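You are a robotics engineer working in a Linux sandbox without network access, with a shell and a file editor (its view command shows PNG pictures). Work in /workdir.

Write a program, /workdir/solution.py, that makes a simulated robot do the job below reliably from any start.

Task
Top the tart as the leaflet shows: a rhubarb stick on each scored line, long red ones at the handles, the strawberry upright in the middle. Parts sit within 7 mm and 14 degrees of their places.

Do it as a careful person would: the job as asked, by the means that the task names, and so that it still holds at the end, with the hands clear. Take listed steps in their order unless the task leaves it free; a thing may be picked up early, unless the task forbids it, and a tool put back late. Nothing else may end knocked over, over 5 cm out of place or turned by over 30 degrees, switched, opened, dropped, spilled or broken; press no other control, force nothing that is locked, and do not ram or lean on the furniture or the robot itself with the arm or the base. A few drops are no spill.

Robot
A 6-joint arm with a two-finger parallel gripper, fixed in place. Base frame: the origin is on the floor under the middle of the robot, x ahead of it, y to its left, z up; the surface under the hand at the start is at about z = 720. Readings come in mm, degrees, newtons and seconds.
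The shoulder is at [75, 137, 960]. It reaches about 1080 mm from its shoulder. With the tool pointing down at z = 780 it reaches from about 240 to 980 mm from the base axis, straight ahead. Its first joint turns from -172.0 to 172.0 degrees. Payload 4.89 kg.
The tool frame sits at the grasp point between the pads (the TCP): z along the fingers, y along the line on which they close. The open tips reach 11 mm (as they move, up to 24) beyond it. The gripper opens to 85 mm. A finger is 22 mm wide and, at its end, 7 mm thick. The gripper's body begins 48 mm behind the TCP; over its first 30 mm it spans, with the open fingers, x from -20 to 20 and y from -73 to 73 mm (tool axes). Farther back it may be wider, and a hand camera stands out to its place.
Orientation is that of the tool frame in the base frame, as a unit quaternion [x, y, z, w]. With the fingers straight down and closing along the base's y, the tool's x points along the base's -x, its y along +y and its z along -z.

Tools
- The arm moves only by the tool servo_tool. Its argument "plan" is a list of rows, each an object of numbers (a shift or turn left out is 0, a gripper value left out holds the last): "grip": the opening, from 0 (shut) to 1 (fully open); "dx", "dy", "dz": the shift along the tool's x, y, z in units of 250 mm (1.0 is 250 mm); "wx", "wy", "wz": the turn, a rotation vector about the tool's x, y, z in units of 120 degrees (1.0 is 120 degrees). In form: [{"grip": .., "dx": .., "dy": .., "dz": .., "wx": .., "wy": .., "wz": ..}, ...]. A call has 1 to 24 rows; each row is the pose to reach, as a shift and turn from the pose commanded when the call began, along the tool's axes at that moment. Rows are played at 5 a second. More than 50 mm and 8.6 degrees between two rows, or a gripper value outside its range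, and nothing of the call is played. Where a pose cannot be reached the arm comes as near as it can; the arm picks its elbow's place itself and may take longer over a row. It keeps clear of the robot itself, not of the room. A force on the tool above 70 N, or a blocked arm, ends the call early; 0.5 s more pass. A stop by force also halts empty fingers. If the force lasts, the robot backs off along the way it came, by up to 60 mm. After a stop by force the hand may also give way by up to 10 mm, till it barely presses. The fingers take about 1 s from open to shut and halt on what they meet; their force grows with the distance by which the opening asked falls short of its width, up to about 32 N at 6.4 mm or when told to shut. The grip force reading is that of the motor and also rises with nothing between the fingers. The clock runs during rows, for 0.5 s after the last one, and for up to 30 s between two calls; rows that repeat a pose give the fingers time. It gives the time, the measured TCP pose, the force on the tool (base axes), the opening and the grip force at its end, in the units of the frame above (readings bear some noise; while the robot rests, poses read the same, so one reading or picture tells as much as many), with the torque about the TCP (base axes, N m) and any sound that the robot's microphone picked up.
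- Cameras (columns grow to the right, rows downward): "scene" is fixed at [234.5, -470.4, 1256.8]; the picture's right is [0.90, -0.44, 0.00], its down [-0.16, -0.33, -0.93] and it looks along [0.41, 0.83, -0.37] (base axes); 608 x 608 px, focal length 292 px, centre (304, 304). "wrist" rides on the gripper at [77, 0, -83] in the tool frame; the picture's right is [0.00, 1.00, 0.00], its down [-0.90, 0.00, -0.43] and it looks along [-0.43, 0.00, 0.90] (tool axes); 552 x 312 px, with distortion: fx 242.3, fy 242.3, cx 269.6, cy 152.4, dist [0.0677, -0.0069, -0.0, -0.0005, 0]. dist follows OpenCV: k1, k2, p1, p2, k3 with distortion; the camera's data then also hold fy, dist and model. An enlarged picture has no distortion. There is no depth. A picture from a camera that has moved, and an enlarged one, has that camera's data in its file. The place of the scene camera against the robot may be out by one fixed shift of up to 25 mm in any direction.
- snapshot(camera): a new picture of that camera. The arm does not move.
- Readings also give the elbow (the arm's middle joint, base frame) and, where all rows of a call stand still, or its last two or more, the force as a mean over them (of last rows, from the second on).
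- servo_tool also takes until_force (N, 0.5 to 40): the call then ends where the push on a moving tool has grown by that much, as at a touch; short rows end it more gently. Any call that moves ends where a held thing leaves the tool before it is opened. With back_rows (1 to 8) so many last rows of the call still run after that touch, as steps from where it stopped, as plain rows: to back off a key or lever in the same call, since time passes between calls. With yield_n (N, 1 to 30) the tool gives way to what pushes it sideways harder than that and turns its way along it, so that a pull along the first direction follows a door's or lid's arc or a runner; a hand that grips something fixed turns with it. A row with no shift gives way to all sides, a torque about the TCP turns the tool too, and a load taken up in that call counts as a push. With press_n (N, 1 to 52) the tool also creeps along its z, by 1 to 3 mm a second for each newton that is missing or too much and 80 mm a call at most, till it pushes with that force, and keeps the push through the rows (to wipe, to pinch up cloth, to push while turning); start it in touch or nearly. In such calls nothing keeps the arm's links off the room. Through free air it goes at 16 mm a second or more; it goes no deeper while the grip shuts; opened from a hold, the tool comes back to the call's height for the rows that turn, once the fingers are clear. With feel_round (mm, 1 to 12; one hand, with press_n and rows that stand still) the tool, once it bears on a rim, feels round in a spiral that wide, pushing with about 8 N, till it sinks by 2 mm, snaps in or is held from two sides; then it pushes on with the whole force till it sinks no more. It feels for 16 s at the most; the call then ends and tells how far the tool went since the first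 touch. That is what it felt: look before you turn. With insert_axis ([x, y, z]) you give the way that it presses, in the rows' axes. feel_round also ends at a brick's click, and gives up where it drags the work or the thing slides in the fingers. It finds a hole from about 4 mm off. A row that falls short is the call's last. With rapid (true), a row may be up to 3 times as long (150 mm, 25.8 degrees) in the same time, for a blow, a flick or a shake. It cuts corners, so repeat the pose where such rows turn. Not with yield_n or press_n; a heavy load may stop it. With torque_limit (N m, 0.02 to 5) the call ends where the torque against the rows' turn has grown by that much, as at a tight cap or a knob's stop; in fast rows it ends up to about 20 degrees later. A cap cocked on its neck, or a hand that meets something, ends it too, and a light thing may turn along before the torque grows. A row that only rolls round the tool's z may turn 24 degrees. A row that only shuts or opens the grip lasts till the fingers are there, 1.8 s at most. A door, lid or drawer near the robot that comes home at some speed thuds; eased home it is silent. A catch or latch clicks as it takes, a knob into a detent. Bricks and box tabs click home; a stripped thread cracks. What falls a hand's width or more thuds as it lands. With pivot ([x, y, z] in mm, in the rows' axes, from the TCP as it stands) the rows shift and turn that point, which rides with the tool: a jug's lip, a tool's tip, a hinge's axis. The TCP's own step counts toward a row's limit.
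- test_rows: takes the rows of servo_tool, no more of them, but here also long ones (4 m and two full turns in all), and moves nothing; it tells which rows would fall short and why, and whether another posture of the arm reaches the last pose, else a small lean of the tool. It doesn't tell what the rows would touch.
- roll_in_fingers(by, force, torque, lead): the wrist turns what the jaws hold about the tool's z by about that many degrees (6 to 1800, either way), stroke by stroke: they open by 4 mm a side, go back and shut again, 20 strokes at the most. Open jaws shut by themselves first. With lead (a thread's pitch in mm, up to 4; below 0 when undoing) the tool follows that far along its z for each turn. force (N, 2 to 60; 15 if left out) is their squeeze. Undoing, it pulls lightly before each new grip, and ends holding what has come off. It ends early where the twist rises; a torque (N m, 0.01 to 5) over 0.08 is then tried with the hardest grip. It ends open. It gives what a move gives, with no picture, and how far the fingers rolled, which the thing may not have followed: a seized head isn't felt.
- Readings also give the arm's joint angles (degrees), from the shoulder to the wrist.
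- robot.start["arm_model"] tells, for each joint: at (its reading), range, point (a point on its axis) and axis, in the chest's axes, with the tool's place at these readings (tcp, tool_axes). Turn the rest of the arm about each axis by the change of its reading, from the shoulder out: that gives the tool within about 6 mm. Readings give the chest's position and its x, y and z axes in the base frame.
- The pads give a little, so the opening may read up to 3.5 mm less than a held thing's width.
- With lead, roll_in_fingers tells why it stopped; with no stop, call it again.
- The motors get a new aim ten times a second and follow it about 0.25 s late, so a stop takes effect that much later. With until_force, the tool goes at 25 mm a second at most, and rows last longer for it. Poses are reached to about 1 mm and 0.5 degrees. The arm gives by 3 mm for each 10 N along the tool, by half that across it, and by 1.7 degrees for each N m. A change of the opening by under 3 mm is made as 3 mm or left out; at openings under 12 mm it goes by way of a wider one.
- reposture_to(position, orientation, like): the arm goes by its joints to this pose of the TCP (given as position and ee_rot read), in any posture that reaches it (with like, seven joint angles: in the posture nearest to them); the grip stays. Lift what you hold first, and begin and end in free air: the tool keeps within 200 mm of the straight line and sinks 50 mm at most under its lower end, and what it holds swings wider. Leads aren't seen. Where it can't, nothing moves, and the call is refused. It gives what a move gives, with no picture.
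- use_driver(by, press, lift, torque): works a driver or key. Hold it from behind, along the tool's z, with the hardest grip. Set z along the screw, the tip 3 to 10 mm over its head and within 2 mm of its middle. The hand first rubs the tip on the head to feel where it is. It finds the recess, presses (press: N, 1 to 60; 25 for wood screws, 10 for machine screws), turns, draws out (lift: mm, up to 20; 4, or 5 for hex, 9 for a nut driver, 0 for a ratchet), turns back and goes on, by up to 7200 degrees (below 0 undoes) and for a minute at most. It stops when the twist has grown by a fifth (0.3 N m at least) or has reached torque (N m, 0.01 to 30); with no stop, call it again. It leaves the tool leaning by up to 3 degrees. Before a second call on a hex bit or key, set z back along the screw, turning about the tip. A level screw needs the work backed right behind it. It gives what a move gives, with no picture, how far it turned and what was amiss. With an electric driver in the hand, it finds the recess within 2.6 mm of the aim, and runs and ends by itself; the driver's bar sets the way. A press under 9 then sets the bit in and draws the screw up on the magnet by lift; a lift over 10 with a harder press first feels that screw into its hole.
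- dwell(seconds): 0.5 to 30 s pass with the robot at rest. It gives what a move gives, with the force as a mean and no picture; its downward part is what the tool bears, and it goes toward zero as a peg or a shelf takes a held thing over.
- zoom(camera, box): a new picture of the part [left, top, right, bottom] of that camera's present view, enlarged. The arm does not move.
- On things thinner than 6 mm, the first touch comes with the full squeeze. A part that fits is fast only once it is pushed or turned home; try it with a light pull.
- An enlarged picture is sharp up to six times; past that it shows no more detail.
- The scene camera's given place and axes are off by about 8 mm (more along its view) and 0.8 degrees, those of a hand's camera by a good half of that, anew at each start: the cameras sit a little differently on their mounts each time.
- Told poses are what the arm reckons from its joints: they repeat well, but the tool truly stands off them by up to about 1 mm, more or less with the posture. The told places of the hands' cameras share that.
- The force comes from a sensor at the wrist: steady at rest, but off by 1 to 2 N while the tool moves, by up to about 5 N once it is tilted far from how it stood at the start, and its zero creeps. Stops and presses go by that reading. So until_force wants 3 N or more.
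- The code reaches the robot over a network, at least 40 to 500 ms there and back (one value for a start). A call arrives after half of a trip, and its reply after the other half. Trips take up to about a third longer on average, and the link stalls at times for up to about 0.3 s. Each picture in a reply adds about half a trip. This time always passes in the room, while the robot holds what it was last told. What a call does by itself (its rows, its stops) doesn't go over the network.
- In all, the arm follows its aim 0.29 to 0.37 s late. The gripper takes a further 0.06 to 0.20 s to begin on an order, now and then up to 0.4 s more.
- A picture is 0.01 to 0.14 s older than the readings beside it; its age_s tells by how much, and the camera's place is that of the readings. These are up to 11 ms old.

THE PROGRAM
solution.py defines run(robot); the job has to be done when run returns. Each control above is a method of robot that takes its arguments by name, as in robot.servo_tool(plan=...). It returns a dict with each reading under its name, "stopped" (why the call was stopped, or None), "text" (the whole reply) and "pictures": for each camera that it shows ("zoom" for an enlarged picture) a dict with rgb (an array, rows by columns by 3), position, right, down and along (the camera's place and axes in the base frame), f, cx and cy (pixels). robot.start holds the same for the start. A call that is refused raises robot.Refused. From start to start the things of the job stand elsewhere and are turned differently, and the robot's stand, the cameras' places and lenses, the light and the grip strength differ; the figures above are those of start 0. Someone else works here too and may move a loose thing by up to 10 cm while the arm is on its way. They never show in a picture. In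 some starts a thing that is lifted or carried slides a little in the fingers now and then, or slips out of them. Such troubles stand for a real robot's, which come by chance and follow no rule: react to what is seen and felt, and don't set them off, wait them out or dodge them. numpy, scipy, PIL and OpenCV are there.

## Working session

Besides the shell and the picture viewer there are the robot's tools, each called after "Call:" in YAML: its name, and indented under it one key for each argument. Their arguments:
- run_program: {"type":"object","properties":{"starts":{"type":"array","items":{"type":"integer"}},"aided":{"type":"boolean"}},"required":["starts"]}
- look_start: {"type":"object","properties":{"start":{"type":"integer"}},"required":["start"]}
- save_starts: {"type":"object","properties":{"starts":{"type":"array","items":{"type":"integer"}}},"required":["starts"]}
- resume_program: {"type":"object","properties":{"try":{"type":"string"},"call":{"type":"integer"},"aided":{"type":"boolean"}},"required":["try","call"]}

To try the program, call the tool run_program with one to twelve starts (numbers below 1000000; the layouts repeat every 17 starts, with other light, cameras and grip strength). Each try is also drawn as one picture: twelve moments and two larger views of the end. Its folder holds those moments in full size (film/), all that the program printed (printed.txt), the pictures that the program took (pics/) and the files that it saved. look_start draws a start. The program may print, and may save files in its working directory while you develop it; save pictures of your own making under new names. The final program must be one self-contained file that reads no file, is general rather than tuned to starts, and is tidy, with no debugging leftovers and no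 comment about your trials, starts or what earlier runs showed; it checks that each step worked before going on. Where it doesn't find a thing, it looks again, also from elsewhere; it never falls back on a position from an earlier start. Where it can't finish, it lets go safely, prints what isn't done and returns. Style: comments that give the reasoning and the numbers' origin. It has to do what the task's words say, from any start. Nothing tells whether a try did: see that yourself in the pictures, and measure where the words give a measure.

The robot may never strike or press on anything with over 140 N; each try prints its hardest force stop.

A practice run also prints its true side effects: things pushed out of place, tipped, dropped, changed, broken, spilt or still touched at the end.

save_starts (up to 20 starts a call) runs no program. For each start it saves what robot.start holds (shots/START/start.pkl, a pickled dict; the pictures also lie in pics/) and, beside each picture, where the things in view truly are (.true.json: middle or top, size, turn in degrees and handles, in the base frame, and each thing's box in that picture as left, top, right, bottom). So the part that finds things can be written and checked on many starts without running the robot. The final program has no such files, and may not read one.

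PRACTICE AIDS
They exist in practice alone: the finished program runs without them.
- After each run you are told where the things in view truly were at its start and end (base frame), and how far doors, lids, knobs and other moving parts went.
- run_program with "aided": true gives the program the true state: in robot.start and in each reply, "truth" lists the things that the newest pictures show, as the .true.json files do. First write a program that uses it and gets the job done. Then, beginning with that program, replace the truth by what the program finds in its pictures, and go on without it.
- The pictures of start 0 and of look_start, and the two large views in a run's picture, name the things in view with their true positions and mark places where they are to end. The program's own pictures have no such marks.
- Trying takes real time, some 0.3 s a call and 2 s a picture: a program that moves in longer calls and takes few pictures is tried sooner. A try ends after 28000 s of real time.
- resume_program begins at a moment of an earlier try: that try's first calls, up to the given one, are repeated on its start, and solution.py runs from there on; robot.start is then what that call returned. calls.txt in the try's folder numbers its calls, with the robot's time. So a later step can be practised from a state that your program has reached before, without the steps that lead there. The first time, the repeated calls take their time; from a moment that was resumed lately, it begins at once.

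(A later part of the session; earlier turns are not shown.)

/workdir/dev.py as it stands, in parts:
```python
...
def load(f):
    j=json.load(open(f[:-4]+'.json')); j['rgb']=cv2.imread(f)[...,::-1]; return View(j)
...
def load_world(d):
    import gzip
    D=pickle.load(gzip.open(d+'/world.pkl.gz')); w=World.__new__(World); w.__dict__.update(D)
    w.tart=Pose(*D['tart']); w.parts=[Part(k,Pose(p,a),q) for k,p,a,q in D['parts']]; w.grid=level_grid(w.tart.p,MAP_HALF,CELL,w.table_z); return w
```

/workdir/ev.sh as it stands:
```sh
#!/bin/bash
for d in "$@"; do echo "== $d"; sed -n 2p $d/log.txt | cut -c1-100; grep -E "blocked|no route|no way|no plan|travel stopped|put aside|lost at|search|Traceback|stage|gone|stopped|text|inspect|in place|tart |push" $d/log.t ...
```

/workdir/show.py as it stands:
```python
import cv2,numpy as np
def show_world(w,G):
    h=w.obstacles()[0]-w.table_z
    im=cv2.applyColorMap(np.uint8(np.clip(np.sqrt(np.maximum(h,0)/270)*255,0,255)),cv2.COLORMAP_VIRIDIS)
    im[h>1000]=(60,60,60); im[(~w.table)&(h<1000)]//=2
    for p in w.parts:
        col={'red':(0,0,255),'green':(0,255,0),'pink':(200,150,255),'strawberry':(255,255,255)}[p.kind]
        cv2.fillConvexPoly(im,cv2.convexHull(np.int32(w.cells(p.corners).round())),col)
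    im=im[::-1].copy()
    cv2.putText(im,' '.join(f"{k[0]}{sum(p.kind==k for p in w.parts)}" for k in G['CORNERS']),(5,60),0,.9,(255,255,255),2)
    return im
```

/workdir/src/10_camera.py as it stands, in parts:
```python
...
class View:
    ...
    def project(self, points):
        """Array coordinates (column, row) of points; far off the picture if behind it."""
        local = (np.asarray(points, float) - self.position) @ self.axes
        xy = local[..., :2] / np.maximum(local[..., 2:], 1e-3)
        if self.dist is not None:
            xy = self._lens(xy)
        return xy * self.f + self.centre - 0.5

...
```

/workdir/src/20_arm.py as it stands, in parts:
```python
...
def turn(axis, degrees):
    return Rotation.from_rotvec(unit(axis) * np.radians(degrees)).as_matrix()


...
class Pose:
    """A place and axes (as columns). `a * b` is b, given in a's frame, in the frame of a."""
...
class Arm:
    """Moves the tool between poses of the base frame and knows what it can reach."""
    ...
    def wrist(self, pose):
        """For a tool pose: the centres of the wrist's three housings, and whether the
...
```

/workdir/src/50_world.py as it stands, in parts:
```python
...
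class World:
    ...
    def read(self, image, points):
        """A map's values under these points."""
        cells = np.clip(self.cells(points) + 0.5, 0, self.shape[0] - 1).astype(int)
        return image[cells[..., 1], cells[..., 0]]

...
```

Call:
run_program:
  starts: [99,69,70,72,73,84,116,92]

```text
start 99: the program ran to its end; ended at 966 s after 370 calls; force stops 0; side effects: pressed on blue table with the arm or base; picture: runs/035_start99/film.png
truly, at the start (base frame, mm): long red rhubarb stick middle [322.0, 640.0, 736.0], turned 86.0 degrees; long green rhubarb stick middle [77.0, 570.0, 736.0], turned -129.0 degrees; long red rhubarb stick middle [316.0, 353.0, 728.0], turned 57.0 degrees; long green rhubarb stick middle [302.0, 708.0, 736.0], turned -83.0 degrees; long red rhubarb stick middle [250.0, 771.0, 736.0], turned 151.0 degrees; long green rhubarb stick middle [643.0, 239.0, 736.0], turned 54.0 degrees; long red rhubarb stick middle [605.0, 257.0, 736.0], turned -135.0 degrees; long green rhubarb stick middle [151.0, 732.0, 734.0], turned -2.0 degrees; long red rhubarb stick middle [519.0, 110.0, 735.0], turned 12.0 degrees; long green rhubarb stick middle [515.0, 192.0, 736.0], turned 42.0 degrees; long red rhubarb stick middle [243.0, 598.0, 736.0], turned 52.0 degrees; long green rhubarb stick middle [649.0, 327.0, 736.0], turned 44.0 degrees; short pink rhubarb stick middle [236.0, 531.0, 734.0], turned -45.0 degrees; short pink rhubarb stick middle [528.0, 334.0, 736.0], turned 75.0 degrees; short pink rhubarb stick middle [570.0, 378.0, 736.0], turned -135.0 degrees; short pink rhubarb stick middle [689.0, 286.0, 736.0], turned 43.0 degrees
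truly, at the end (base frame, mm): long red rhubarb stick middle [366.0, 540.0, 750.0], turned 135.0 degrees; long green rhubarb stick middle [403.0, 562.0, 750.0], turned -75.0 degrees; long red rhubarb stick middle [345.0, 461.0, 750.0], turned 14.0 degrees; long green rhubarb stick middle [343.0, 503.0, 750.0], turned -15.0 degrees; long red rhubarb stick middle [504.0, 502.0, 750.0], turned -165.0 degrees; long green rhubarb stick middle [504.0, 460.0, 750.0], turned -16.0 degrees; long red rhubarb stick middle [403.0, 402.0, 750.0], turned -105.0 degrees; long green rhubarb stick middle [483.0, 540.0, 750.0], turned -135.0 degrees; long red rhubarb stick middle [446.0, 560.0, 750.0], turned 75.0 degrees; long green rhubarb stick middle [366.0, 423.0, 750.0], turned 44.0 degrees; long red rhubarb stick middle [482.0, 422.0, 750.0], turned 135.0 degrees; long green rhubarb stick middle [445.0, 402.0, 750.0], turned 105.0 degrees; short pink rhubarb stick middle [387.0, 491.0, 750.0], turned -16.0 degrees; short pink rhubarb stick middle [398.0, 456.0, 750.0], turned 45.0 degrees; short pink rhubarb stick middle [433.0, 446.0, 750.0], turned -76.0 degrees; short pink rhubarb stick middle [461.0, 471.0, 750.0], turned -15.0 degrees
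The tart is topped.
clock 961.0 calls 370 views 115 cpu 131

start 69: the program ran to its end; ended at 758 s after 321 calls; force stops 0; side effects: none; picture: runs/035_start69/film.png
truly, at the start (base frame, mm): long red rhubarb stick middle [419.0, 695.0, 736.0], turned 51.0 degrees; long green rhubarb stick middle [185.0, 706.0, 728.0], turned 49.0 degrees; long red rhubarb stick middle [512.0, 268.0, 728.0], turned -137.0 degrees; long green rhubarb stick middle [357.0, 709.0, 736.0], turned 99.0 degrees; long red rhubarb stick middle [344.0, 817.0, 736.0], turned -34.0 degrees; long green rhubarb stick middle [775.0, 320.0, 736.0], turned 147.0 degrees; long red rhubarb stick middle [723.0, 342.0, 736.0], turned 43.0 degrees; long green rhubarb stick middle [271.0, 709.0, 736.0], turned 45.0 degrees; long red rhubarb stick middle [701.0, 251.0, 736.0], turned 12.0 degrees; long green rhubarb stick middle [631.0, 223.0, 735.0], turned -153.0 degrees; long red rhubarb stick middle [357.0, 602.0, 736.0], turned 177.0 degrees; long green rhubarb stick middle [769.0, 397.0, 736.0], turned 122.0 degrees; short pink rhubarb stick middle [301.0, 494.0, 728.0], turned 15.0 degrees; short pink rhubarb stick middle [666.0, 410.0, 736.0], turned -117.0 degrees; short pink rhubarb stick middle [754.0, 490.0, 736.0], turned 21.0 degrees; short pink rhubarb stick middle [850.0, 384.0, 736.0], turned 162.0 degrees
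truly, at the end (base frame, mm): long red rhubarb stick middle [452.0, 495.0, 750.0], turned 15.0 degrees; long green rhubarb stick middle [510.0, 597.0, 750.0], turned 105.0 degrees; long red rhubarb stick middle [509.0, 435.0, 750.0], turned -105.0 degrees; long green rhubarb stick middle [450.0, 538.0, 750.0], turned 165.0 degrees; long red rhubarb stick middle [553.0, 597.0, 750.0], turned -105.0 degrees; long green rhubarb stick middle [611.0, 494.0, 750.0], turned 165.0 degrees; long red rhubarb stick middle [589.0, 457.0, 750.0], turned -45.0 degrees; long green rhubarb stick middle [590.0, 575.0, 750.0], turned 45.0 degrees; long red rhubarb stick middle [611.0, 537.0, 750.0], turned 16.0 degrees; long green rhubarb stick middle [472.0, 457.0, 750.0], turned -135.0 degrees; long red rhubarb stick middle [472.0, 575.0, 750.0], turned 135.0 degrees; long green rhubarb stick middle [552.0, 438.0, 750.0], turned 105.0 degrees; short pink rhubarb stick middle [495.0, 525.0, 750.0], turned -15.0 degrees; short pink rhubarb stick middle [505.0, 491.0, 750.0], turned -133.0 degrees; short pink rhubarb stick middle [541.0, 481.0, 750.0], turned 105.0 degrees; short pink rhubarb stick middle [566.0, 506.0, 750.0], turned -15.0 degrees
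The tart is topped.
clock 754.3 calls 321 views 104 cpu 107

start 70: the program ran to its end; ended at 747 s after 353 calls; force stops 0; side effects: none; picture: runs/035_start70/film.png
truly, at the start (base frame, mm): long red rhubarb stick middle [453.0, 659.0, 736.0], turned -65.0 degrees; long green rhubarb stick middle [168.0, 533.0, 733.0], turned -70.0 degrees; long red rhubarb stick middle [525.0, 221.0, 732.0], turned -164.0 degrees; long green rhubarb stick middle [382.0, 682.0, 736.0], turned 40.0 degrees; long red rhubarb stick middle [382.0, 751.0, 736.0], turned -129.0 degrees; long green rhubarb stick middle [728.0, 184.0, 736.0], turned 43.0 degrees; long red rhubarb stick middle [688.0, 224.0, 736.0], turned 40.0 degrees; long green rhubarb stick middle [263.0, 648.0, 736.0], turned 98.0 degrees; long red rhubarb stick middle [661.0, 117.0, 736.0], turned 53.0 degrees; long green rhubarb stick middle [621.0, 157.0, 736.0], turned 42.0 degrees; long red rhubarb stick middle [335.0, 602.0, 736.0], turned 149.0 degrees; long green rhubarb stick middle [736.0, 298.0, 736.0], turned -150.0 degrees; short pink rhubarb stick middle [287.0, 458.0, 736.0], turned -137.0 degrees; short pink rhubarb stick middle [613.0, 291.0, 733.0], turned 68.0 degrees; short pink rhubarb stick middle [792.0, 389.0, 728.0], turned -45.0 degrees; short pink rhubarb stick middle [827.0, 292.0, 736.0], turned -123.0 degrees
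truly, at the end (base frame, mm): long red rhubarb stick middle [472.0, 505.0, 750.0], turned -46.0 degrees; long green rhubarb stick middle [510.0, 526.0, 750.0], turned -76.0 degrees; long red rhubarb stick middle [509.0, 367.0, 750.0], turned -105.0 degrees; long green rhubarb stick middle [451.0, 467.0, 750.0], turned -15.0 degrees; long red rhubarb stick middle [553.0, 525.0, 750.0], turned -105.0 degrees; long green rhubarb stick middle [611.0, 423.0, 750.0], turned -15.0 degrees; long red rhubarb stick middle [588.0, 386.0, 750.0], turned -45.0 degrees; long green rhubarb stick middle [589.0, 504.0, 750.0], turned 45.0 degrees; long red rhubarb stick middle [611.0, 466.0, 750.0], turned 15.0 degrees; long green rhubarb stick middle [552.0, 367.0, 750.0], turned 105.0 degrees; long red rhubarb stick middle [450.0, 425.0, 750.0], turned -165.0 degrees; long green rhubarb stick middle [473.0, 389.0, 750.0], turned -135.0 degrees; short pink rhubarb stick middle [496.0, 455.0, 750.0], turned 165.0 degrees; short pink rhubarb stick middle [504.0, 419.0, 750.0], turned 44.0 degrees; short pink rhubarb stick middle [558.0, 472.0, 750.0], turned -136.0 degrees; short pink rhubarb stick middle [541.0, 410.0, 750.0], turned -75.0 degrees
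The tart is topped.
clock 745.2 calls 353 views 112 cpu 109

start 72: the program ran to its end; ended at 694 s after 329 calls; force stops 0; side effects: none; picture: runs/035_start72/film.png
truly, at the start (base frame, mm): long red rhubarb stick middle [444.0, 777.0, 736.0], turned 107.0 degrees; long green rhubarb stick middle [154.0, 751.0, 728.0], turned 42.0 degrees; long red rhubarb stick middle [534.0, 320.0, 736.0], turned 13.0 degrees; long green rhubarb stick middle [396.0, 825.0, 736.0], turned 33.0 degrees; long green rhubarb stick middle [714.0, 303.0, 736.0], turned -44.0 degrees; long red rhubarb stick middle [673.0, 385.0, 736.0], turned 94.0 degrees; long red rhubarb stick middle [673.0, 269.0, 736.0], turned 91.0 degrees; long green rhubarb stick middle [614.0, 309.0, 736.0], turned 58.0 degrees; long red rhubarb stick middle [396.0, 709.0, 736.0], turned -81.0 degrees; long green rhubarb stick middle [772.0, 448.0, 736.0], turned -45.0 degrees; short pink rhubarb stick middle [317.0, 672.0, 736.0], turned 175.0 degrees; short pink rhubarb stick middle [609.0, 402.0, 736.0], turned 20.0 degrees; short pink rhubarb stick middle [840.0, 414.0, 736.0], turned 46.0 degrees; short pink rhubarb stick middle [215.0, 598.0, 728.0], turned -4.0 degrees; strawberry middle [425.0, 436.0, 735.0], turned -78.0 degrees
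truly, at the end (base frame, mm): long red rhubarb stick middle [452.0, 567.0, 750.0], turned -165.0 degrees; long green rhubarb stick middle [509.0, 667.0, 750.0], turned 105.0 degrees; long red rhubarb stick middle [509.0, 508.0, 750.0], turned 75.0 degrees; long green rhubarb stick middle [452.0, 609.0, 750.0], turned -15.0 degrees; long red rhubarb stick middle [551.0, 668.0, 750.0], turned 76.0 degrees; long green rhubarb stick middle [609.0, 566.0, 750.0], turned 165.0 degrees; long red rhubarb stick middle [588.0, 529.0, 750.0], turned 135.0 degrees; long green rhubarb stick middle [588.0, 646.0, 750.0], turned 45.0 degrees; long red rhubarb stick middle [610.0, 608.0, 750.0], turned -165.0 degrees; long green rhubarb stick middle [472.0, 530.0, 750.0], turned 45.0 degrees; long red rhubarb stick middle [472.0, 646.0, 750.0], turned -45.0 degrees; long green rhubarb stick middle [552.0, 507.0, 750.0], turned -75.0 degrees; short pink rhubarb stick middle [497.0, 597.0, 750.0], turned 165.0 degrees; short pink rhubarb stick middle [504.0, 560.0, 750.0], turned 44.0 degrees; short pink rhubarb stick middle [540.0, 553.0, 750.0], turned 104.0 degrees; short pink rhubarb stick middle [567.0, 578.0, 750.0], turned -14.0 degrees
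The tart is topped.
clock 693.5 calls 329 views 110 cpu 112

start 73: the program ran to its end; ended at 729 s after 346 calls; force stops 0; side effects: none; picture: runs/035_start73/film.png
truly, at the start (base frame, mm): long red rhubarb stick middle [853.0, 102.0, 736.0], turned 77.0 degrees; long green rhubarb stick middle [608.0, 230.0, 736.0], turned 1.0 degrees; long red rhubarb stick middle [629.0, -294.0, 736.0], turned 124.0 degrees; long green rhubarb stick middle [778.0, 172.0, 736.0], turned -170.0 degrees; long red rhubarb stick middle [818.0, 234.0, 736.0], turned 109.0 degrees; long green rhubarb stick middle [695.0, -435.0, 736.0], turned -2.0 degrees; long red rhubarb stick middle [657.0, -379.0, 736.0], turned 69.0 degrees; long green rhubarb stick middle [703.0, 229.0, 736.0], turned 0.0 degrees; long red rhubarb stick middle [600.0, -435.0, 736.0], turned 8.0 degrees; long green rhubarb stick middle [532.0, -412.0, 733.0], turned -33.0 degrees; long red rhubarb stick middle [724.0, 119.0, 736.0], turned 29.0 degrees; long green rhubarb stick middle [781.0, -363.0, 736.0], turned 178.0 degrees; short pink rhubarb stick middle [561.0, 23.0, 728.0], turned -59.0 degrees; short pink rhubarb stick middle [695.0, -321.0, 736.0], turned 5.0 degrees; short pink rhubarb stick middle [764.0, -310.0, 736.0], turned 142.0 degrees; short pink rhubarb stick middle [826.0, -430.0, 736.0], turned 53.0 degrees
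truly, at the end (base frame, mm): long red rhubarb stick middle [812.0, -152.0, 750.0], turned -30.0 degrees; long green rhubarb stick middle [782.0, -38.0, 750.0], turned 60.0 degrees; long red rhubarb stick middle [670.0, -69.0, 750.0], turned 150.0 degrees; long green rhubarb stick middle [699.0, -39.0, 750.0], turned 120.0 degrees; long red rhubarb stick middle [812.0, -68.0, 750.0], turned 30.0 degrees; long green rhubarb stick middle [698.0, -183.0, 750.0], turned 60.0 degrees; long red rhubarb stick middle [668.0, -152.0, 750.0], turned 30.0 degrees; long green rhubarb stick middle [823.0, -110.0, 750.0], turned 0.0 degrees; long red rhubarb stick middle [739.0, -193.0, 750.0], turned 90.0 degrees; long green rhubarb stick middle [781.0, -181.0, 750.0], turned -60.0 degrees; long red rhubarb stick middle [740.0, -28.0, 750.0], turned 90.0 degrees; long green rhubarb stick middle [658.0, -110.0, 750.0], turned -180.0 degrees; short pink rhubarb stick middle [722.0, -78.0, 750.0], turned -60.0 degrees; short pink rhubarb stick middle [720.0, -142.0, 750.0], turned 60.0 degrees; short pink rhubarb stick middle [703.0, -110.0, 750.0], turned 180.0 degrees; short pink rhubarb stick middle [757.0, -142.0, 750.0], turned -60.0 degrees
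The tart is topped.
clock 727.7 calls 346 views 109 cpu 103

start 84: the program ran to its end; ended at 726 s after 337 calls; force stops 0; side effects: none; picture: runs/035_start84/film.png
truly, at the start (base frame, mm): long green rhubarb stick middle [123.0, 597.0, 733.0], turned 23.0 degrees; long red rhubarb stick middle [540.0, 215.0, 736.0], turned 85.0 degrees; long red rhubarb stick middle [315.0, 794.0, 736.0], turned 179.0 degrees; long green rhubarb stick middle [711.0, 266.0, 736.0], turned -49.0 degrees; long red rhubarb stick middle [632.0, 264.0, 736.0], turned 15.0 degrees; long green rhubarb stick middle [271.0, 710.0, 736.0], turned 11.0 degrees; long red rhubarb stick middle [632.0, 161.0, 736.0], turned 55.0 degrees; long green rhubarb stick middle [591.0, 200.0, 736.0], turned 44.0 degrees; long red rhubarb stick middle [300.0, 589.0, 736.0], turned -49.0 degrees; long green rhubarb stick middle [743.0, 376.0, 736.0], turned -175.0 degrees; short pink rhubarb stick middle [256.0, 502.0, 736.0], turned -166.0 degrees; short pink rhubarb stick middle [683.0, 344.0, 736.0], turned 9.0 degrees; short pink rhubarb stick middle [670.0, 417.0, 736.0], turned 49.0 degrees; short pink rhubarb stick middle [761.0, 301.0, 736.0], turned 45.0 degrees; short pink rhubarb stick middle [196.0, 482.0, 728.0], turned -162.0 degrees; strawberry middle [447.0, 285.0, 735.0], turned -141.0 degrees
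truly, at the end (base frame, mm): long red rhubarb stick middle [436.0, 539.0, 750.0], turned -45.0 degrees; long green rhubarb stick middle [473.0, 561.0, 750.0], turned 105.0 degrees; long red rhubarb stick middle [474.0, 400.0, 750.0], turned 75.0 degrees; long green rhubarb stick middle [555.0, 540.0, 750.0], turned -135.0 degrees; long red rhubarb stick middle [517.0, 560.0, 750.0], turned 75.0 degrees; long green rhubarb stick middle [575.0, 460.0, 750.0], turned -15.0 degrees; long red rhubarb stick middle [555.0, 422.0, 750.0], turned -45.0 degrees; long green rhubarb stick middle [415.0, 501.0, 750.0], turned 165.0 degrees; long red rhubarb stick middle [577.0, 503.0, 750.0], turned 15.0 degrees; long green rhubarb stick middle [437.0, 423.0, 750.0], turned 45.0 degrees; long red rhubarb stick middle [415.0, 459.0, 750.0], turned 15.0 degrees; long green rhubarb stick middle [516.0, 401.0, 750.0], turned -76.0 degrees; short pink rhubarb stick middle [461.0, 491.0, 750.0], turned 165.0 degrees; short pink rhubarb stick middle [505.0, 445.0, 750.0], turned -75.0 degrees; short pink rhubarb stick middle [469.0, 455.0, 750.0], turned 45.0 degrees; short pink rhubarb stick middle [533.0, 472.0, 750.0], turned -15.0 degrees
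The tart is topped.
clock 724.5 calls 337 views 109 cpu 106

start 116: the program ran to its end; ended at 808 s after 351 calls; force stops 0; side effects: none; picture: runs/035_start116/film.png
truly, at the start (base frame, mm): long red rhubarb stick middle [322.0, 640.0, 736.0], turned 86.0 degrees; long green rhubarb stick middle [77.0, 570.0, 736.0], turned -129.0 degrees; long red rhubarb stick middle [316.0, 353.0, 728.0], turned 57.0 degrees; long green rhubarb stick middle [302.0, 708.0, 736.0], turned -83.0 degrees; long red rhubarb stick middle [250.0, 771.0, 736.0], turned 151.0 degrees; long green rhubarb stick middle [643.0, 239.0, 736.0], turned 54.0 degrees; long red rhubarb stick middle [605.0, 257.0, 736.0], turned -135.0 degrees; long green rhubarb stick middle [151.0, 732.0, 734.0], turned -2.0 degrees; long red rhubarb stick middle [519.0, 110.0, 735.0], turned 12.0 degrees; long green rhubarb stick middle [515.0, 192.0, 736.0], turned 42.0 degrees; long red rhubarb stick middle [243.0, 598.0, 736.0], turned 52.0 degrees; long green rhubarb stick middle [649.0, 327.0, 736.0], turned 44.0 degrees; short pink rhubarb stick middle [236.0, 531.0, 734.0], turned -45.0 degrees; short pink rhubarb stick middle [528.0, 334.0, 736.0], turned 75.0 degrees; short pink rhubarb stick middle [570.0, 378.0, 736.0], turned -135.0 degrees; short pink rhubarb stick middle [689.0, 286.0, 736.0], turned 43.0 degrees
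truly, at the end (base frame, mm): long red rhubarb stick middle [365.0, 540.0, 750.0], turned 134.0 degrees; long green rhubarb stick middle [402.0, 562.0, 750.0], turned -75.0 degrees; long red rhubarb stick middle [344.0, 460.0, 750.0], turned 15.0 degrees; long green rhubarb stick middle [343.0, 503.0, 750.0], turned -15.0 degrees; long red rhubarb stick middle [504.0, 502.0, 750.0], turned -165.0 degrees; long green rhubarb stick middle [504.0, 460.0, 750.0], turned -15.0 degrees; long red rhubarb stick middle [402.0, 403.0, 750.0], turned -106.0 degrees; long green rhubarb stick middle [482.0, 540.0, 750.0], turned -135.0 degrees; long red rhubarb stick middle [445.0, 561.0, 750.0], turned 74.0 degrees; long green rhubarb stick middle [366.0, 424.0, 750.0], turned 45.0 degrees; long red rhubarb stick middle [482.0, 422.0, 750.0], turned 135.0 degrees; long green rhubarb stick middle [444.0, 402.0, 750.0], turned 105.0 degrees; short pink rhubarb stick middle [387.0, 491.0, 750.0], turned -15.0 degrees; short pink rhubarb stick middle [398.0, 455.0, 750.0], turned 44.0 degrees; short pink rhubarb stick middle [433.0, 446.0, 750.0], turned -75.0 degrees; short pink rhubarb stick middle [461.0, 471.0, 750.0], turned -16.0 degrees
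The tart is topped.
clock 805.0 calls 351 views 110 cpu 117

start 92: the program ran to its end; ended at 1298 s after 445 calls; force stops 0; side effects: none; picture: runs/035_start92/film.png
truly, at the start (base frame, mm): long red rhubarb stick middle [487.0, 623.0, 736.0], turned 140.0 degrees; long red rhubarb stick middle [616.0, 162.0, 736.0], turned 53.0 degrees; long green rhubarb stick middle [411.0, 635.0, 736.0], turned 36.0 degrees; long green rhubarb stick middle [764.0, 149.0, 736.0], turned 43.0 degrees; long red rhubarb stick middle [740.0, 207.0, 736.0], turned -155.0 degrees; long green rhubarb stick middle [311.0, 663.0, 736.0], turned 24.0 degrees; long red rhubarb stick middle [721.0, 109.0, 736.0], turned -72.0 degrees; long green rhubarb stick middle [656.0, 122.0, 736.0], turned 42.0 degrees; long red rhubarb stick middle [435.0, 512.0, 732.0], turned 39.0 degrees; long green rhubarb stick middle [815.0, 266.0, 736.0], turned 86.0 degrees; short pink rhubarb stick middle [643.0, 239.0, 736.0], turned 147.0 degrees; short pink rhubarb stick middle [716.0, 284.0, 736.0], turned -121.0 degrees; short pink rhubarb stick middle [955.0, 325.0, 728.0], turned 120.0 degrees; short pink rhubarb stick middle [373.0, 578.0, 736.0], turned -36.0 degrees; strawberry middle [460.0, 255.0, 734.0], turned 109.0 degrees; tart dish middle [566.0, 410.0, 736.0], turned -45.0 degrees
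truly, at the end (base frame, mm): long red rhubarb stick middle [507.0, 469.0, 750.0], turned 135.0 degrees; long green rhubarb stick middle [545.0, 488.0, 750.0], turned -75.0 degrees; long red rhubarb stick middle [545.0, 330.0, 750.0], turned 75.0 degrees; long green rhubarb stick middle [486.0, 431.0, 750.0], turned -15.0 degrees; long red rhubarb stick middle [587.0, 489.0, 750.0], turned 75.0 degrees; long green rhubarb stick middle [646.0, 389.0, 750.0], turned -15.0 degrees; long red rhubarb stick middle [625.0, 350.0, 750.0], turned 135.0 degrees; long green rhubarb stick middle [624.0, 469.0, 750.0], turned 45.0 degrees; long red rhubarb stick middle [647.0, 431.0, 750.0], turned 15.0 degrees; long green rhubarb stick middle [509.0, 351.0, 750.0], turned 45.0 degrees; long red rhubarb stick middle [487.0, 388.0, 750.0], turned 15.0 degrees; long green rhubarb stick middle [587.0, 332.0, 750.0], turned 105.0 degrees; short pink rhubarb stick middle [530.0, 420.0, 750.0], turned 165.0 degrees; short pink rhubarb stick middle [576.0, 373.0, 750.0], turned 105.0 degrees; short pink rhubarb stick middle [541.0, 385.0, 750.0], turned -135.0 degrees; short pink rhubarb stick middle [557.0, 448.0, 750.0], turned 105.0 degrees
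The tart is topped.
clock 1296.7 calls 445 views 159 cpu 504
```

```bash
cd /workdir && ./ev.sh runs/035_start99 runs/035_start116 runs/035_start92 | grep -v -E "  tart \(|calibrated" | cut -c1-170; grep -E "gripped|touch" runs/035_start99/log.txt | cut -c1-130 | tail -24
```

```text
== runs/035_start99
[74s c30 v15] parts {'strawberry': 1, 'pink': 6, 'red': 6, 'green': 6}
[243s c94 v34]   plan stage 10.2 w 32 44 lean 10 in hand [ 4.  -0.  17.6] goal [230.7 445.1 728.2] y30 p0 r0
[714s c278 v89]   plan stage 9.6 w 50 62 lean 10 in hand [-4.   0.  17.9] goal [230.7 445.1 728.2] y60 p0 r0
[817s c316 v98]   plan stage 15.2 w 21 33 lean 50 in hand [-16.    0.   18.3] goal [268.7 637.1 736.2] y-90 p0 r0
[845s c324 v99]   stopped: stopped in row 23: the arm was blocked (forearm on something outside); the commanded pose is now the measured  [262.5, 628.
[850s c325 v99]   stopped: stopped in row 18: the arm was blocked (forearm on something outside); the commanded pose is now the measured  [263.4, 629.
[859s c328 v100]   stopped: stopped in row 22: the arm was blocked (forearm on something outside); the commanded pose is now the measured  [263.2, 628
[865s c329 v100]   stopped: stopped in row 19: the arm was blocked (forearm on something outside); the commanded pose is now the measured  [263.6, 629
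[867s c330 v100]   put aside
[867s c330 v100]   no route to [383.7 279.1 792.6]
[867s c330 v100]   no route to [225.7 437.1 792.6]
[876s c333 v100]   stopped: stopped in row 2: the arm was blocked (forearm on something outside); the commanded pose is now the measured o [265.9, 629
[878s c334 v100]   lost at [265.8 629.9 810.3] 26.8
[956s c364 v110] inspect
== runs/035_start116
[64s c30 v15] parts {'strawberry': 1, 'pink': 6, 'red': 6, 'green': 6}
[208s c93 v34]   plan stage 11.0 w 32 44 lean 30 in hand [-4.   0.  20.4] goal [387.4 287.8 728.5] y30 p0 r0
[346s c155 v52]   gone or other kind
[628s c275 v88]   plan stage 9.6 w 50 62 lean 10 in hand [-4.   0.  17.9] goal [229.4 445.8 728.5] y60 p0 r0
[714s c309 v96]   plan stage 14.7 w 19 31 lean 51 in hand [-8.   0.  22.7] goal [387.4 287.8 728.5] y-60 p0 r0
[801s c345 v105] inspect
== runs/035_start92
[53s c30 v15] parts {'strawberry': 1, 'pink': 6, 'red': 6, 'green': 6}
[275s c124 v43]   no plan
[328s c136 v48]   no plan
[337s c138 v49] search pink
[459s c162 v60]   no plan
[514s c174 v65]   no plan
[522s c176 v66] search pink
[657s c200 v77]   no plan
[710s c212 v82]   no plan
[718s c214 v83] search pink
[882s c245 v96]   plan stage 11.3 w 50 62 lean 1 in hand [ 4.   0.  20.4] goal [530.  216.  729.9] y30 p0 r15
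[1148s c375 v135]   plan stage 8.0 w 50 62 lean 0 in hand [ 0.   0.  15.1] goal [530. 216. 728.] y30 p0 r0
[1205s c400 v142]   plan stage 10.0 w 50 62 lean 20 in hand [ 0.   0.  17.9] goal [530. 216. 728.] y30 p0 r0
[1285s c435 v151] inspect
[452s c178 v58]   touch [-0.   0.5  0.1]
[471s c187 v61]   gripped 18.5 10.8 width 18.6 [0.2, -0.2, -0.2] off [-0.5  0.2 -0.3]
[484s c191 v62]   touch [-1.2 -0.2 -0.2]
[506s c200 v65]   gripped 18.5 12.9 width 18.6 [0.8, -0.6, -0.3] off [-1.1 -0.6  0. ]
[518s c204 v66]   touch [-0.8 -0.2 -0.1]
[571s c222 v70]   gripped 18.5 11.5 width 18.6 [0.2, -0.7, 0.0] off [-0.4 -0.3 -0.2]
[584s c226 v71]   touch [ 0.  -0.3 -1.1]
[606s c235 v74]   gripped 17.9 12.8 width 18.6 [0.1, -0.1, -0.1] off [-1.  -0.5  0.1]
[618s c239 v75]   touch [-1.3 -0.3  0.4]
[640s c248 v78]   gripped 18.5 12.6 width 18.6 [0.1, -0.6, -0.1] off [-1.1 -0.6 -0.3]
[650s c252 v79]   touch [-0.6  0.  -0.3]
[686s c267 v85]   gripped 17.9 12.7 width 18.6 [0.3, -0.3, 0.5] off [-0.9 -0.4 -0.1]
[698s c271 v86]   touch [-0.7  0.3 -0.1]
[721s c280 v89]   gripped 49.1 10.4 width 50.0 [-0.2, 0.2, 2.8] off [ 0.6 -0.3  0.8]
[734s c284 v90]   touch [0.6 0.1 1.1]
[754s c292 v92]   gripped 17.9 13.3 width 18.6 [-0.4, -0.5, 0.1] off [-0.4  0.8  0.6]
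[766s c296 v93]   touch [-0.4  1.   0.5]
[828s c319 v98]   gripped 17.6 13.4 width 18.6 [-0.4, 0.6, -2.0] off [ 0.5  0.3 -0.6]
[850s c325 v99]   touch [-0.3  0.5 14.3]
[865s c329 v100]   touch [-0.1  0.6 14.4]
[909s c344 v104]   gripped 18.5 12.2 width 18.6 [0.3, -0.3, 0.1] off [-1.  -0.1 -0.4]
[921s c348 v105]   touch [-0.1  0.4 -0.4]
[941s c357 v108]   gripped 17.9 13.0 width 18.6 [0.1, 0.1, -0.3] off [-0.6  0.2  0.3]
[952s c361 v109]   touch [-1.3 -0.   0.8]
```

View /workdir/runs/035_start99/film.png

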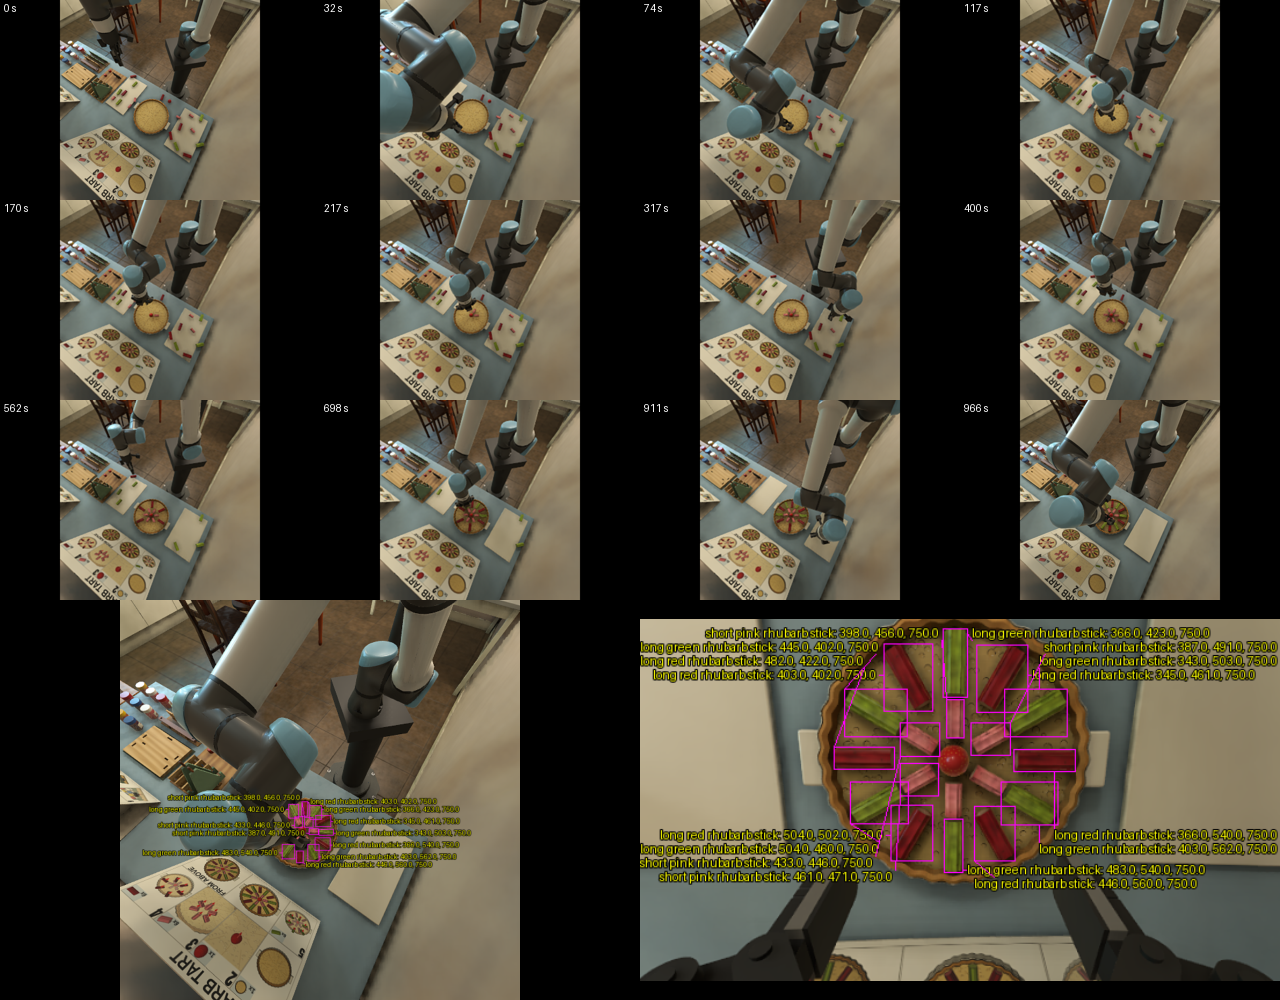

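```bash
cd /workdir && sed -n '/^\[817s/,/^\[886s/p' runs/035_start99/log.txt | cut -c1-250 | head -24; cat > t21.py <<'P'
from dev import *
S=pickle.load(open('shots/14/start.pkl','rb'))
class R: start=S
arm=Arm(R)
m=S['arm_model']
for k in m: print(k, np.array(m[k]).round(2).tolist())
print('shoulder',arm.shoulder,'span',arm.span,'side',arm.side_step,'wl',arm.wrist_link,'hl',arm.hand_length)
d='runs/035_start99'; M=pickle.load(open(d+'/views.pkl','rb')); w=load_world(d)
P=Pose(*M[99]['pose']); print(P.p,P.axes)
for q in (P, Pose([263.4,629.5,P.p[2]-42+14.3],P.axes)):
    H,ok=arm.wrist(q); print(q.p,ok); print(H); print('fixed under',w.read(w.fixed,H),'table',w.read(w.table,H))
P
python3 t21.py
```

```text
[817s c316 v98]   fit green 4 0.76 [151.  731.9 733.6] y-2 p10 r-12  cert 63.6 cover [0.96, 0.93, 0.91, 0.9]
[817s c316 v98]   plan stage 15.2 w 21 33 lean 50 in hand [-16.    0.   18.3] goal [268.7 637.1 736.2] y-90 p0 r0
[828s c319 v98]   gripped 17.6 13.4 width 18.6 [-0.4, 0.6, -2.0] off [ 0.5  0.3 -0.6]
[838s c323 v99]   in hand 0.7 [0.5 0.1 0.2] [-0.  -0.2 -0. ] 
[845s c324 v99]   stopped: stopped in row 23: the arm was blocked (forearm on something outside); the commanded pose is now the measured  [262.5, 628.5, 771.7]
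[850s c325 v99]   stopped: stopped in row 18: the arm was blocked (forearm on something outside); the commanded pose is now the measured  [263.4, 629.1, 772.6]
[850s c325 v99]   touch [-0.3  0.5 14.3]
[852s c327 v100]   in hand 0.72 [-0.2  0.1  0.2] [-0.  -0.2 -0. ] 
[859s c328 v100]   stopped: stopped in row 22: the arm was blocked (forearm on something outside); the commanded pose is now the measured  [263.2, 628.0, 772.5]
[865s c329 v100]   stopped: stopped in row 19: the arm was blocked (forearm on something outside); the commanded pose is now the measured  [263.6, 629.1, 772.9]
[865s c329 v100]   touch [-0.1  0.6 14.4]
[867s c330 v100]   put aside
[867s c330 v100]   no route to [383.7 279.1 792.6]
[867s c330 v100]   no route to [225.7 437.1 792.6]
[876s c333 v100]   stopped: stopped in row 2: the arm was blocked (forearm on something outside); the commanded pose is now the measured o [265.9, 629.5, 762.9]
[878s c334 v100]   lost at [265.8 629.9 810.3] 26.8
[890s c338 v102] slot green 270 try 2 part green [272.2 639.4 736.3] 0.83
[898s c340 v103]   fit green 1 0.9 [271.8 640.  736.2] y-91 p0 r-0  cert 8.1 cover [0.92]
[901s c342 v104]   fit green 2 0.79 [271.9 639.8 736.2] y-91 p0 r-0  cert 10.9 cover [0.92, 0.9]
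[901s c342 v104]   plan final 0.5 w 19 31 lean 0 in hand [ 0.  -0.  20.6] goal [483.3 539.2 750.2] y-135 p0 r0
[909s c344 v104]   gripped 18.5 12.2 width 18.6 [0.3, -0.3, 0.1] off [-1.  -0.1 -0.4]
[914s c347 v105]   in hand 0.76 [0.4 0.1 0.1] [0.  0.1 0. ] 
[921s c348 v105]   touch [-0.1  0.4 -0.4]
[924s c351 v106]   check green 270 0.9 off [0.5 0.3] 
at [56.67, 17.07, 0.0, 92.58, 109.64, 90.02, 56.64]
range [[-170.0, 170.0], [-95.0, 112.0], [0.0, 0.0], [2.0, 164.0], [-66.0, 273.0], [-170.0, 170.0], [-175.0, 175.0]]
point [[60.0, 0.0, 0.0], [-55.3, 75.8, 0.0], [-55.3, 75.8, 0.0], [122.7, 108.1, 406.3], [325.6, 416.5, 274.4], [219.5, 486.3, 274.4], [274.4, 569.8, 174.4]]
axis [[0.0, 0.0, 1.0], [-0.84, 0.55, 0.0], [0.0, 0.0, 0.0], [-0.84, 0.55, 0.0], [0.84, -0.55, 0.0], [-0.55, -0.84, 0.0], [0.0, -0.0, -1.0]]Traceback (most recent call last):
  File "/workdir/t21.py", line 6, in <module>
    for k in m: print(k, np.array(m[k]).round(2).tolist())
                         ~~~~~~~~~~~~~~~~~~~~^^^
numpy._core._exceptions._UFuncOutputCastingError: Cannot cast ufunc 'multiply' output from dtype('float64') to dtype('bool') with casting rule 'same_kind'
```

```bash
cd /workdir && sed -i 's/^for k in m: .*/print({k:m[k] for k in m if k not in ("at","range","point","axis")})/' t21.py && python3 t21.py; sed -n '318,336p' runs/035_start99/calls.txt | cut -c1-200
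```

```text
{'slides': [False, False, False, False, False, False, False], 'tcp': [274.4, 569.8, 32.4], 'tool_axes': [[-1.0, -0.0005, -0.0001], [-0.0005, 1.0, -0.0004], [0.0001, -0.0004, -1.0]]}
shoulder [ 60.1  -0.1 960.2] span 817.0501340772273 side 133.9596 wl 99.95179999999993 hl 241.97208999999998
[263.98 629.82 801.05] [[-0.16  0.98  0.13]
 [ 0.49 -0.04  0.87]
 [ 0.86  0.21 -0.47]]
[263.98 629.82 801.05] True
[[232.04 418.92 915.28]
 [198.37 378.09 830.48]
 [301.71 292.86 830.48]]
fixed under [0. 0. 0.] table [ True  True  True]
[263.4  629.5  773.35] True
[[231.45 418.59 887.58]
 [197.82 377.76 802.77]
 [301.21 292.58 802.77]]
fixed under [0. 0. 0.] table [ True  True  True]
318 826.8 s servo_tool
319 828.5 s servo_tool
320 830.2 s servo_tool
321 836.5 s servo_tool
322 838.2 s servo_tool
323 838.6 s zoom
324 845.2 s servo_tool
325 850.5 s servo_tool
326 852.4 s servo_tool
327 852.9 s zoom
328 859.3 s servo_tool
329 865.3 s servo_tool
330 867.2 s servo_tool
331 869.0 s servo_tool
332 874.1 s servo_tool
333 875.7 s servo_tool
334 877.8 s servo_tool
335 884.2 s servo_tool
336 884.6 s snapshot
```

```bash
cd /workdir && cat > solution.py <<'P'
def run(robot):
    print({k: v for k, v in robot.start.items() if k not in ('pictures', 'arm_model')})
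    robot.snapshot(camera="scene")
P
```

```text
(no output)
```

Call:
resume_program:
  try: "035_start99"
  call: 325

```text
start 99: the program ran to its end; ended at 851 s after 1 calls; force stops 0; side effects: tart stick7 is still touched; picture: runs/036_start99/film.png
truly, at the start (base frame, mm): long red rhubarb stick middle [322.0, 640.0, 736.0], turned 86.0 degrees; long green rhubarb stick middle [77.0, 570.0, 736.0], turned -129.0 degrees; long red rhubarb stick middle [316.0, 353.0, 728.0], turned 57.0 degrees; long green rhubarb stick middle [302.0, 708.0, 736.0], turned -83.0 degrees; long red rhubarb stick middle [250.0, 771.0, 736.0], turned 151.0 degrees; long green rhubarb stick middle [643.0, 239.0, 736.0], turned 54.0 degrees; long red rhubarb stick middle [605.0, 257.0, 736.0], turned -135.0 degrees; long green rhubarb stick middle [151.0, 732.0, 734.0], turned -2.0 degrees; long red rhubarb stick middle [519.0, 110.0, 735.0], turned 12.0 degrees; long green rhubarb stick middle [515.0, 192.0, 736.0], turned 42.0 degrees; long red rhubarb stick middle [243.0, 598.0, 736.0], turned 52.0 degrees; long green rhubarb stick middle [649.0, 327.0, 736.0], turned 44.0 degrees; short pink rhubarb stick middle [236.0, 531.0, 734.0], turned -45.0 degrees; short pink rhubarb stick middle [528.0, 334.0, 736.0], turned 75.0 degrees; short pink rhubarb stick middle [570.0, 378.0, 736.0], turned -135.0 degrees; short pink rhubarb stick middle [689.0, 286.0, 736.0], turned 43.0 degrees
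truly, at the end (base frame, mm): long red rhubarb stick middle [366.0, 540.0, 750.0], turned 135.0 degrees; long green rhubarb stick middle [77.0, 570.0, 736.0], turned -129.0 degrees; long red rhubarb stick middle [345.0, 461.0, 750.0], turned 14.0 degrees; long green rhubarb stick middle [343.0, 503.0, 750.0], turned -15.0 degrees; long red rhubarb stick middle [504.0, 502.0, 750.0], turned -165.0 degrees; long green rhubarb stick middle [504.0, 460.0, 750.0], turned -16.0 degrees; long red rhubarb stick middle [403.0, 402.0, 750.0], turned -105.0 degrees; long green rhubarb stick middle [269.0, 639.0, 751.0], turned -89.0 degrees; long red rhubarb stick middle [446.0, 560.0, 750.0], turned 75.0 degrees; long green rhubarb stick middle [366.0, 423.0, 750.0], turned 44.0 degrees; long red rhubarb stick middle [482.0, 422.0, 750.0], turned 135.0 degrees; long green rhubarb stick middle [445.0, 402.0, 750.0], turned 105.0 degrees; short pink rhubarb stick middle [387.0, 491.0, 750.0], turned -16.0 degrees; short pink rhubarb stick middle [398.0, 456.0, 750.0], turned 45.0 degrees; short pink rhubarb stick middle [433.0, 446.0, 750.0], turned -76.0 degrees; short pink rhubarb stick middle [461.0, 471.0, 750.0], turned -15.0 degrees
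{'stopped': 'stopped in row 18: the arm was blocked (forearm on something outside); the commanded pose is now the measured one', 'text': "clock: 850.5\nposition: [263.4, 629.3, 772.7]\nee_rot: [0.578, 0.632, 0.429, -0.288]\nforce: [2.9, 0.2, -0.3]\nmoment: [-0.04, 0.22, 0.38]\nopening: 17.6\ngrip_force: 13.3\njoint angles: [50.4, 57.0, 0.0, 119.8, 235.3, 62.9, 150.7]\nelbow: [282.0, 278.9, 1190.8]\njoints allow a turn about the tool's z of: [20.0, -320.0]\nthe forearm leant on something, up to 80 N\nchest position: [-0.1, 0.0, 960.1]\nchest axes: [[1.0, 0.0, 0.0], [0.0, 1.0, 0.0], [0.0, 0.0, 1.0]]\nhardest press of base, trunk or arm so far: 79 N\nstops so far: 2\nstopped in row 18: the arm was blocked (forearm on something outside); the commanded pose is now the measured one", 'clock': 850.5, 'position': [263.4, 629.3, 772.7], 'ee_rot': [0.578, 0.632, 0.429, -0.288], 'force': [2.9, 0.2, -0.3], 'moment': [-0.04, 0.22, 0.38], 'opening': 17.6, 'grip_force': 13.3, 'joint angles': [50.4, 57.0, 0.0, 119.8, 235.3, 62.9, 150.7], 'elbow': [282.0, 278.9, 1190.8], "joints allow a turn about the tool's z of": [20.0, -320.0], 'the forearm leant on something, up to 80 N': '', 'chest position': [-0.1, 0.0, 960.1], 'chest axes': [[1.0, 0.0, 0.0], [0.0, 1.0, 0.0], [0.0, 0.0, 1.0]], 'hardest press of base, trunk or arm so far': '79 N', 'stops so far': 2, 'stopped in row 18': 'the arm was blocked (forearm on something outside); the commanded pose is now the measured one'}
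```

```bash
cd /workdir && ls runs/036_start99/pics runs/036_start99/film | head -20; cat > t22.py <<'P'
from dev import *
S=pickle.load(open('shots/14/start.pkl','rb')); m=S['arm_model']
def fk(q):
    P=np.vstack([m['point'],m['tcp']]).astype(float); A=np.array(m['axis'],float)
    for i in range(7):
        if not A[i].any(): continue
        R=turn(A[i],q[i]-m['at'][i]); P[i+1:]=(P[i+1:]-P[i])@R.T+P[i]; A[i+1:]=A[i+1:]@R.T
    return P+S['chest position'],A
P,A=fk([50.4,57.0,0,119.8,235.3,62.9,150.7]); print(P); print(A)
f=[f for f in sorted(glob.glob('runs/036_start99/pics/*scene.png'))][-1]; v=load(f); im=cv2.resize(v.rgb,None,fx=2,fy=2,interpolation=cv2.INTER_CUBIC)
for p in P: cv2.circle(im,tuple(int(x) for x in v.project(p)*2),4,(255,0,255),-1)
c=(v.project(P[4])*2).astype(int); print(c,im.shape)
cv2.imwrite('tmp/b.png',im[max(c[1]-400,0):c[1]+400,max(c[0]-450,0):c[0]+450,::-1])
P
python3 t22.py
```

```text
runs/036_start99/film:
00_0s.png
01_38s.png
02_69s.png
03_123s.png
04_160s.png
05_204s.png
06_266s.png
07_334s.png
08_422s.png
09_593s.png
10_736s.png
11_851s.png

runs/036_start99/pics:
373_scene.json
373_scene.png
[[  60.1    -0.1   960.2 ]
 [ -46.23   87.84  960.2 ]
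 [ -46.23   87.84  960.2 ]
 [ 281.92  279.02 1191.66]
 [ 295.86  295.78  800.25]
 [ 198.02  376.74  800.27]
 [ 244.54  504.5   838.99]
 [ 263.45  628.78  772.96]]
[[ 0.    0.    1.  ]
 [-0.77  0.64  0.  ]
 [ 0.    0.    0.  ]
 [-0.77  0.64  0.  ]
 [ 0.77 -0.64 -0.  ]
 [-0.33 -0.4  -0.85]
 [ 0.13  0.88 -0.47]]
[630 528] (1216, 1216, 3)
```

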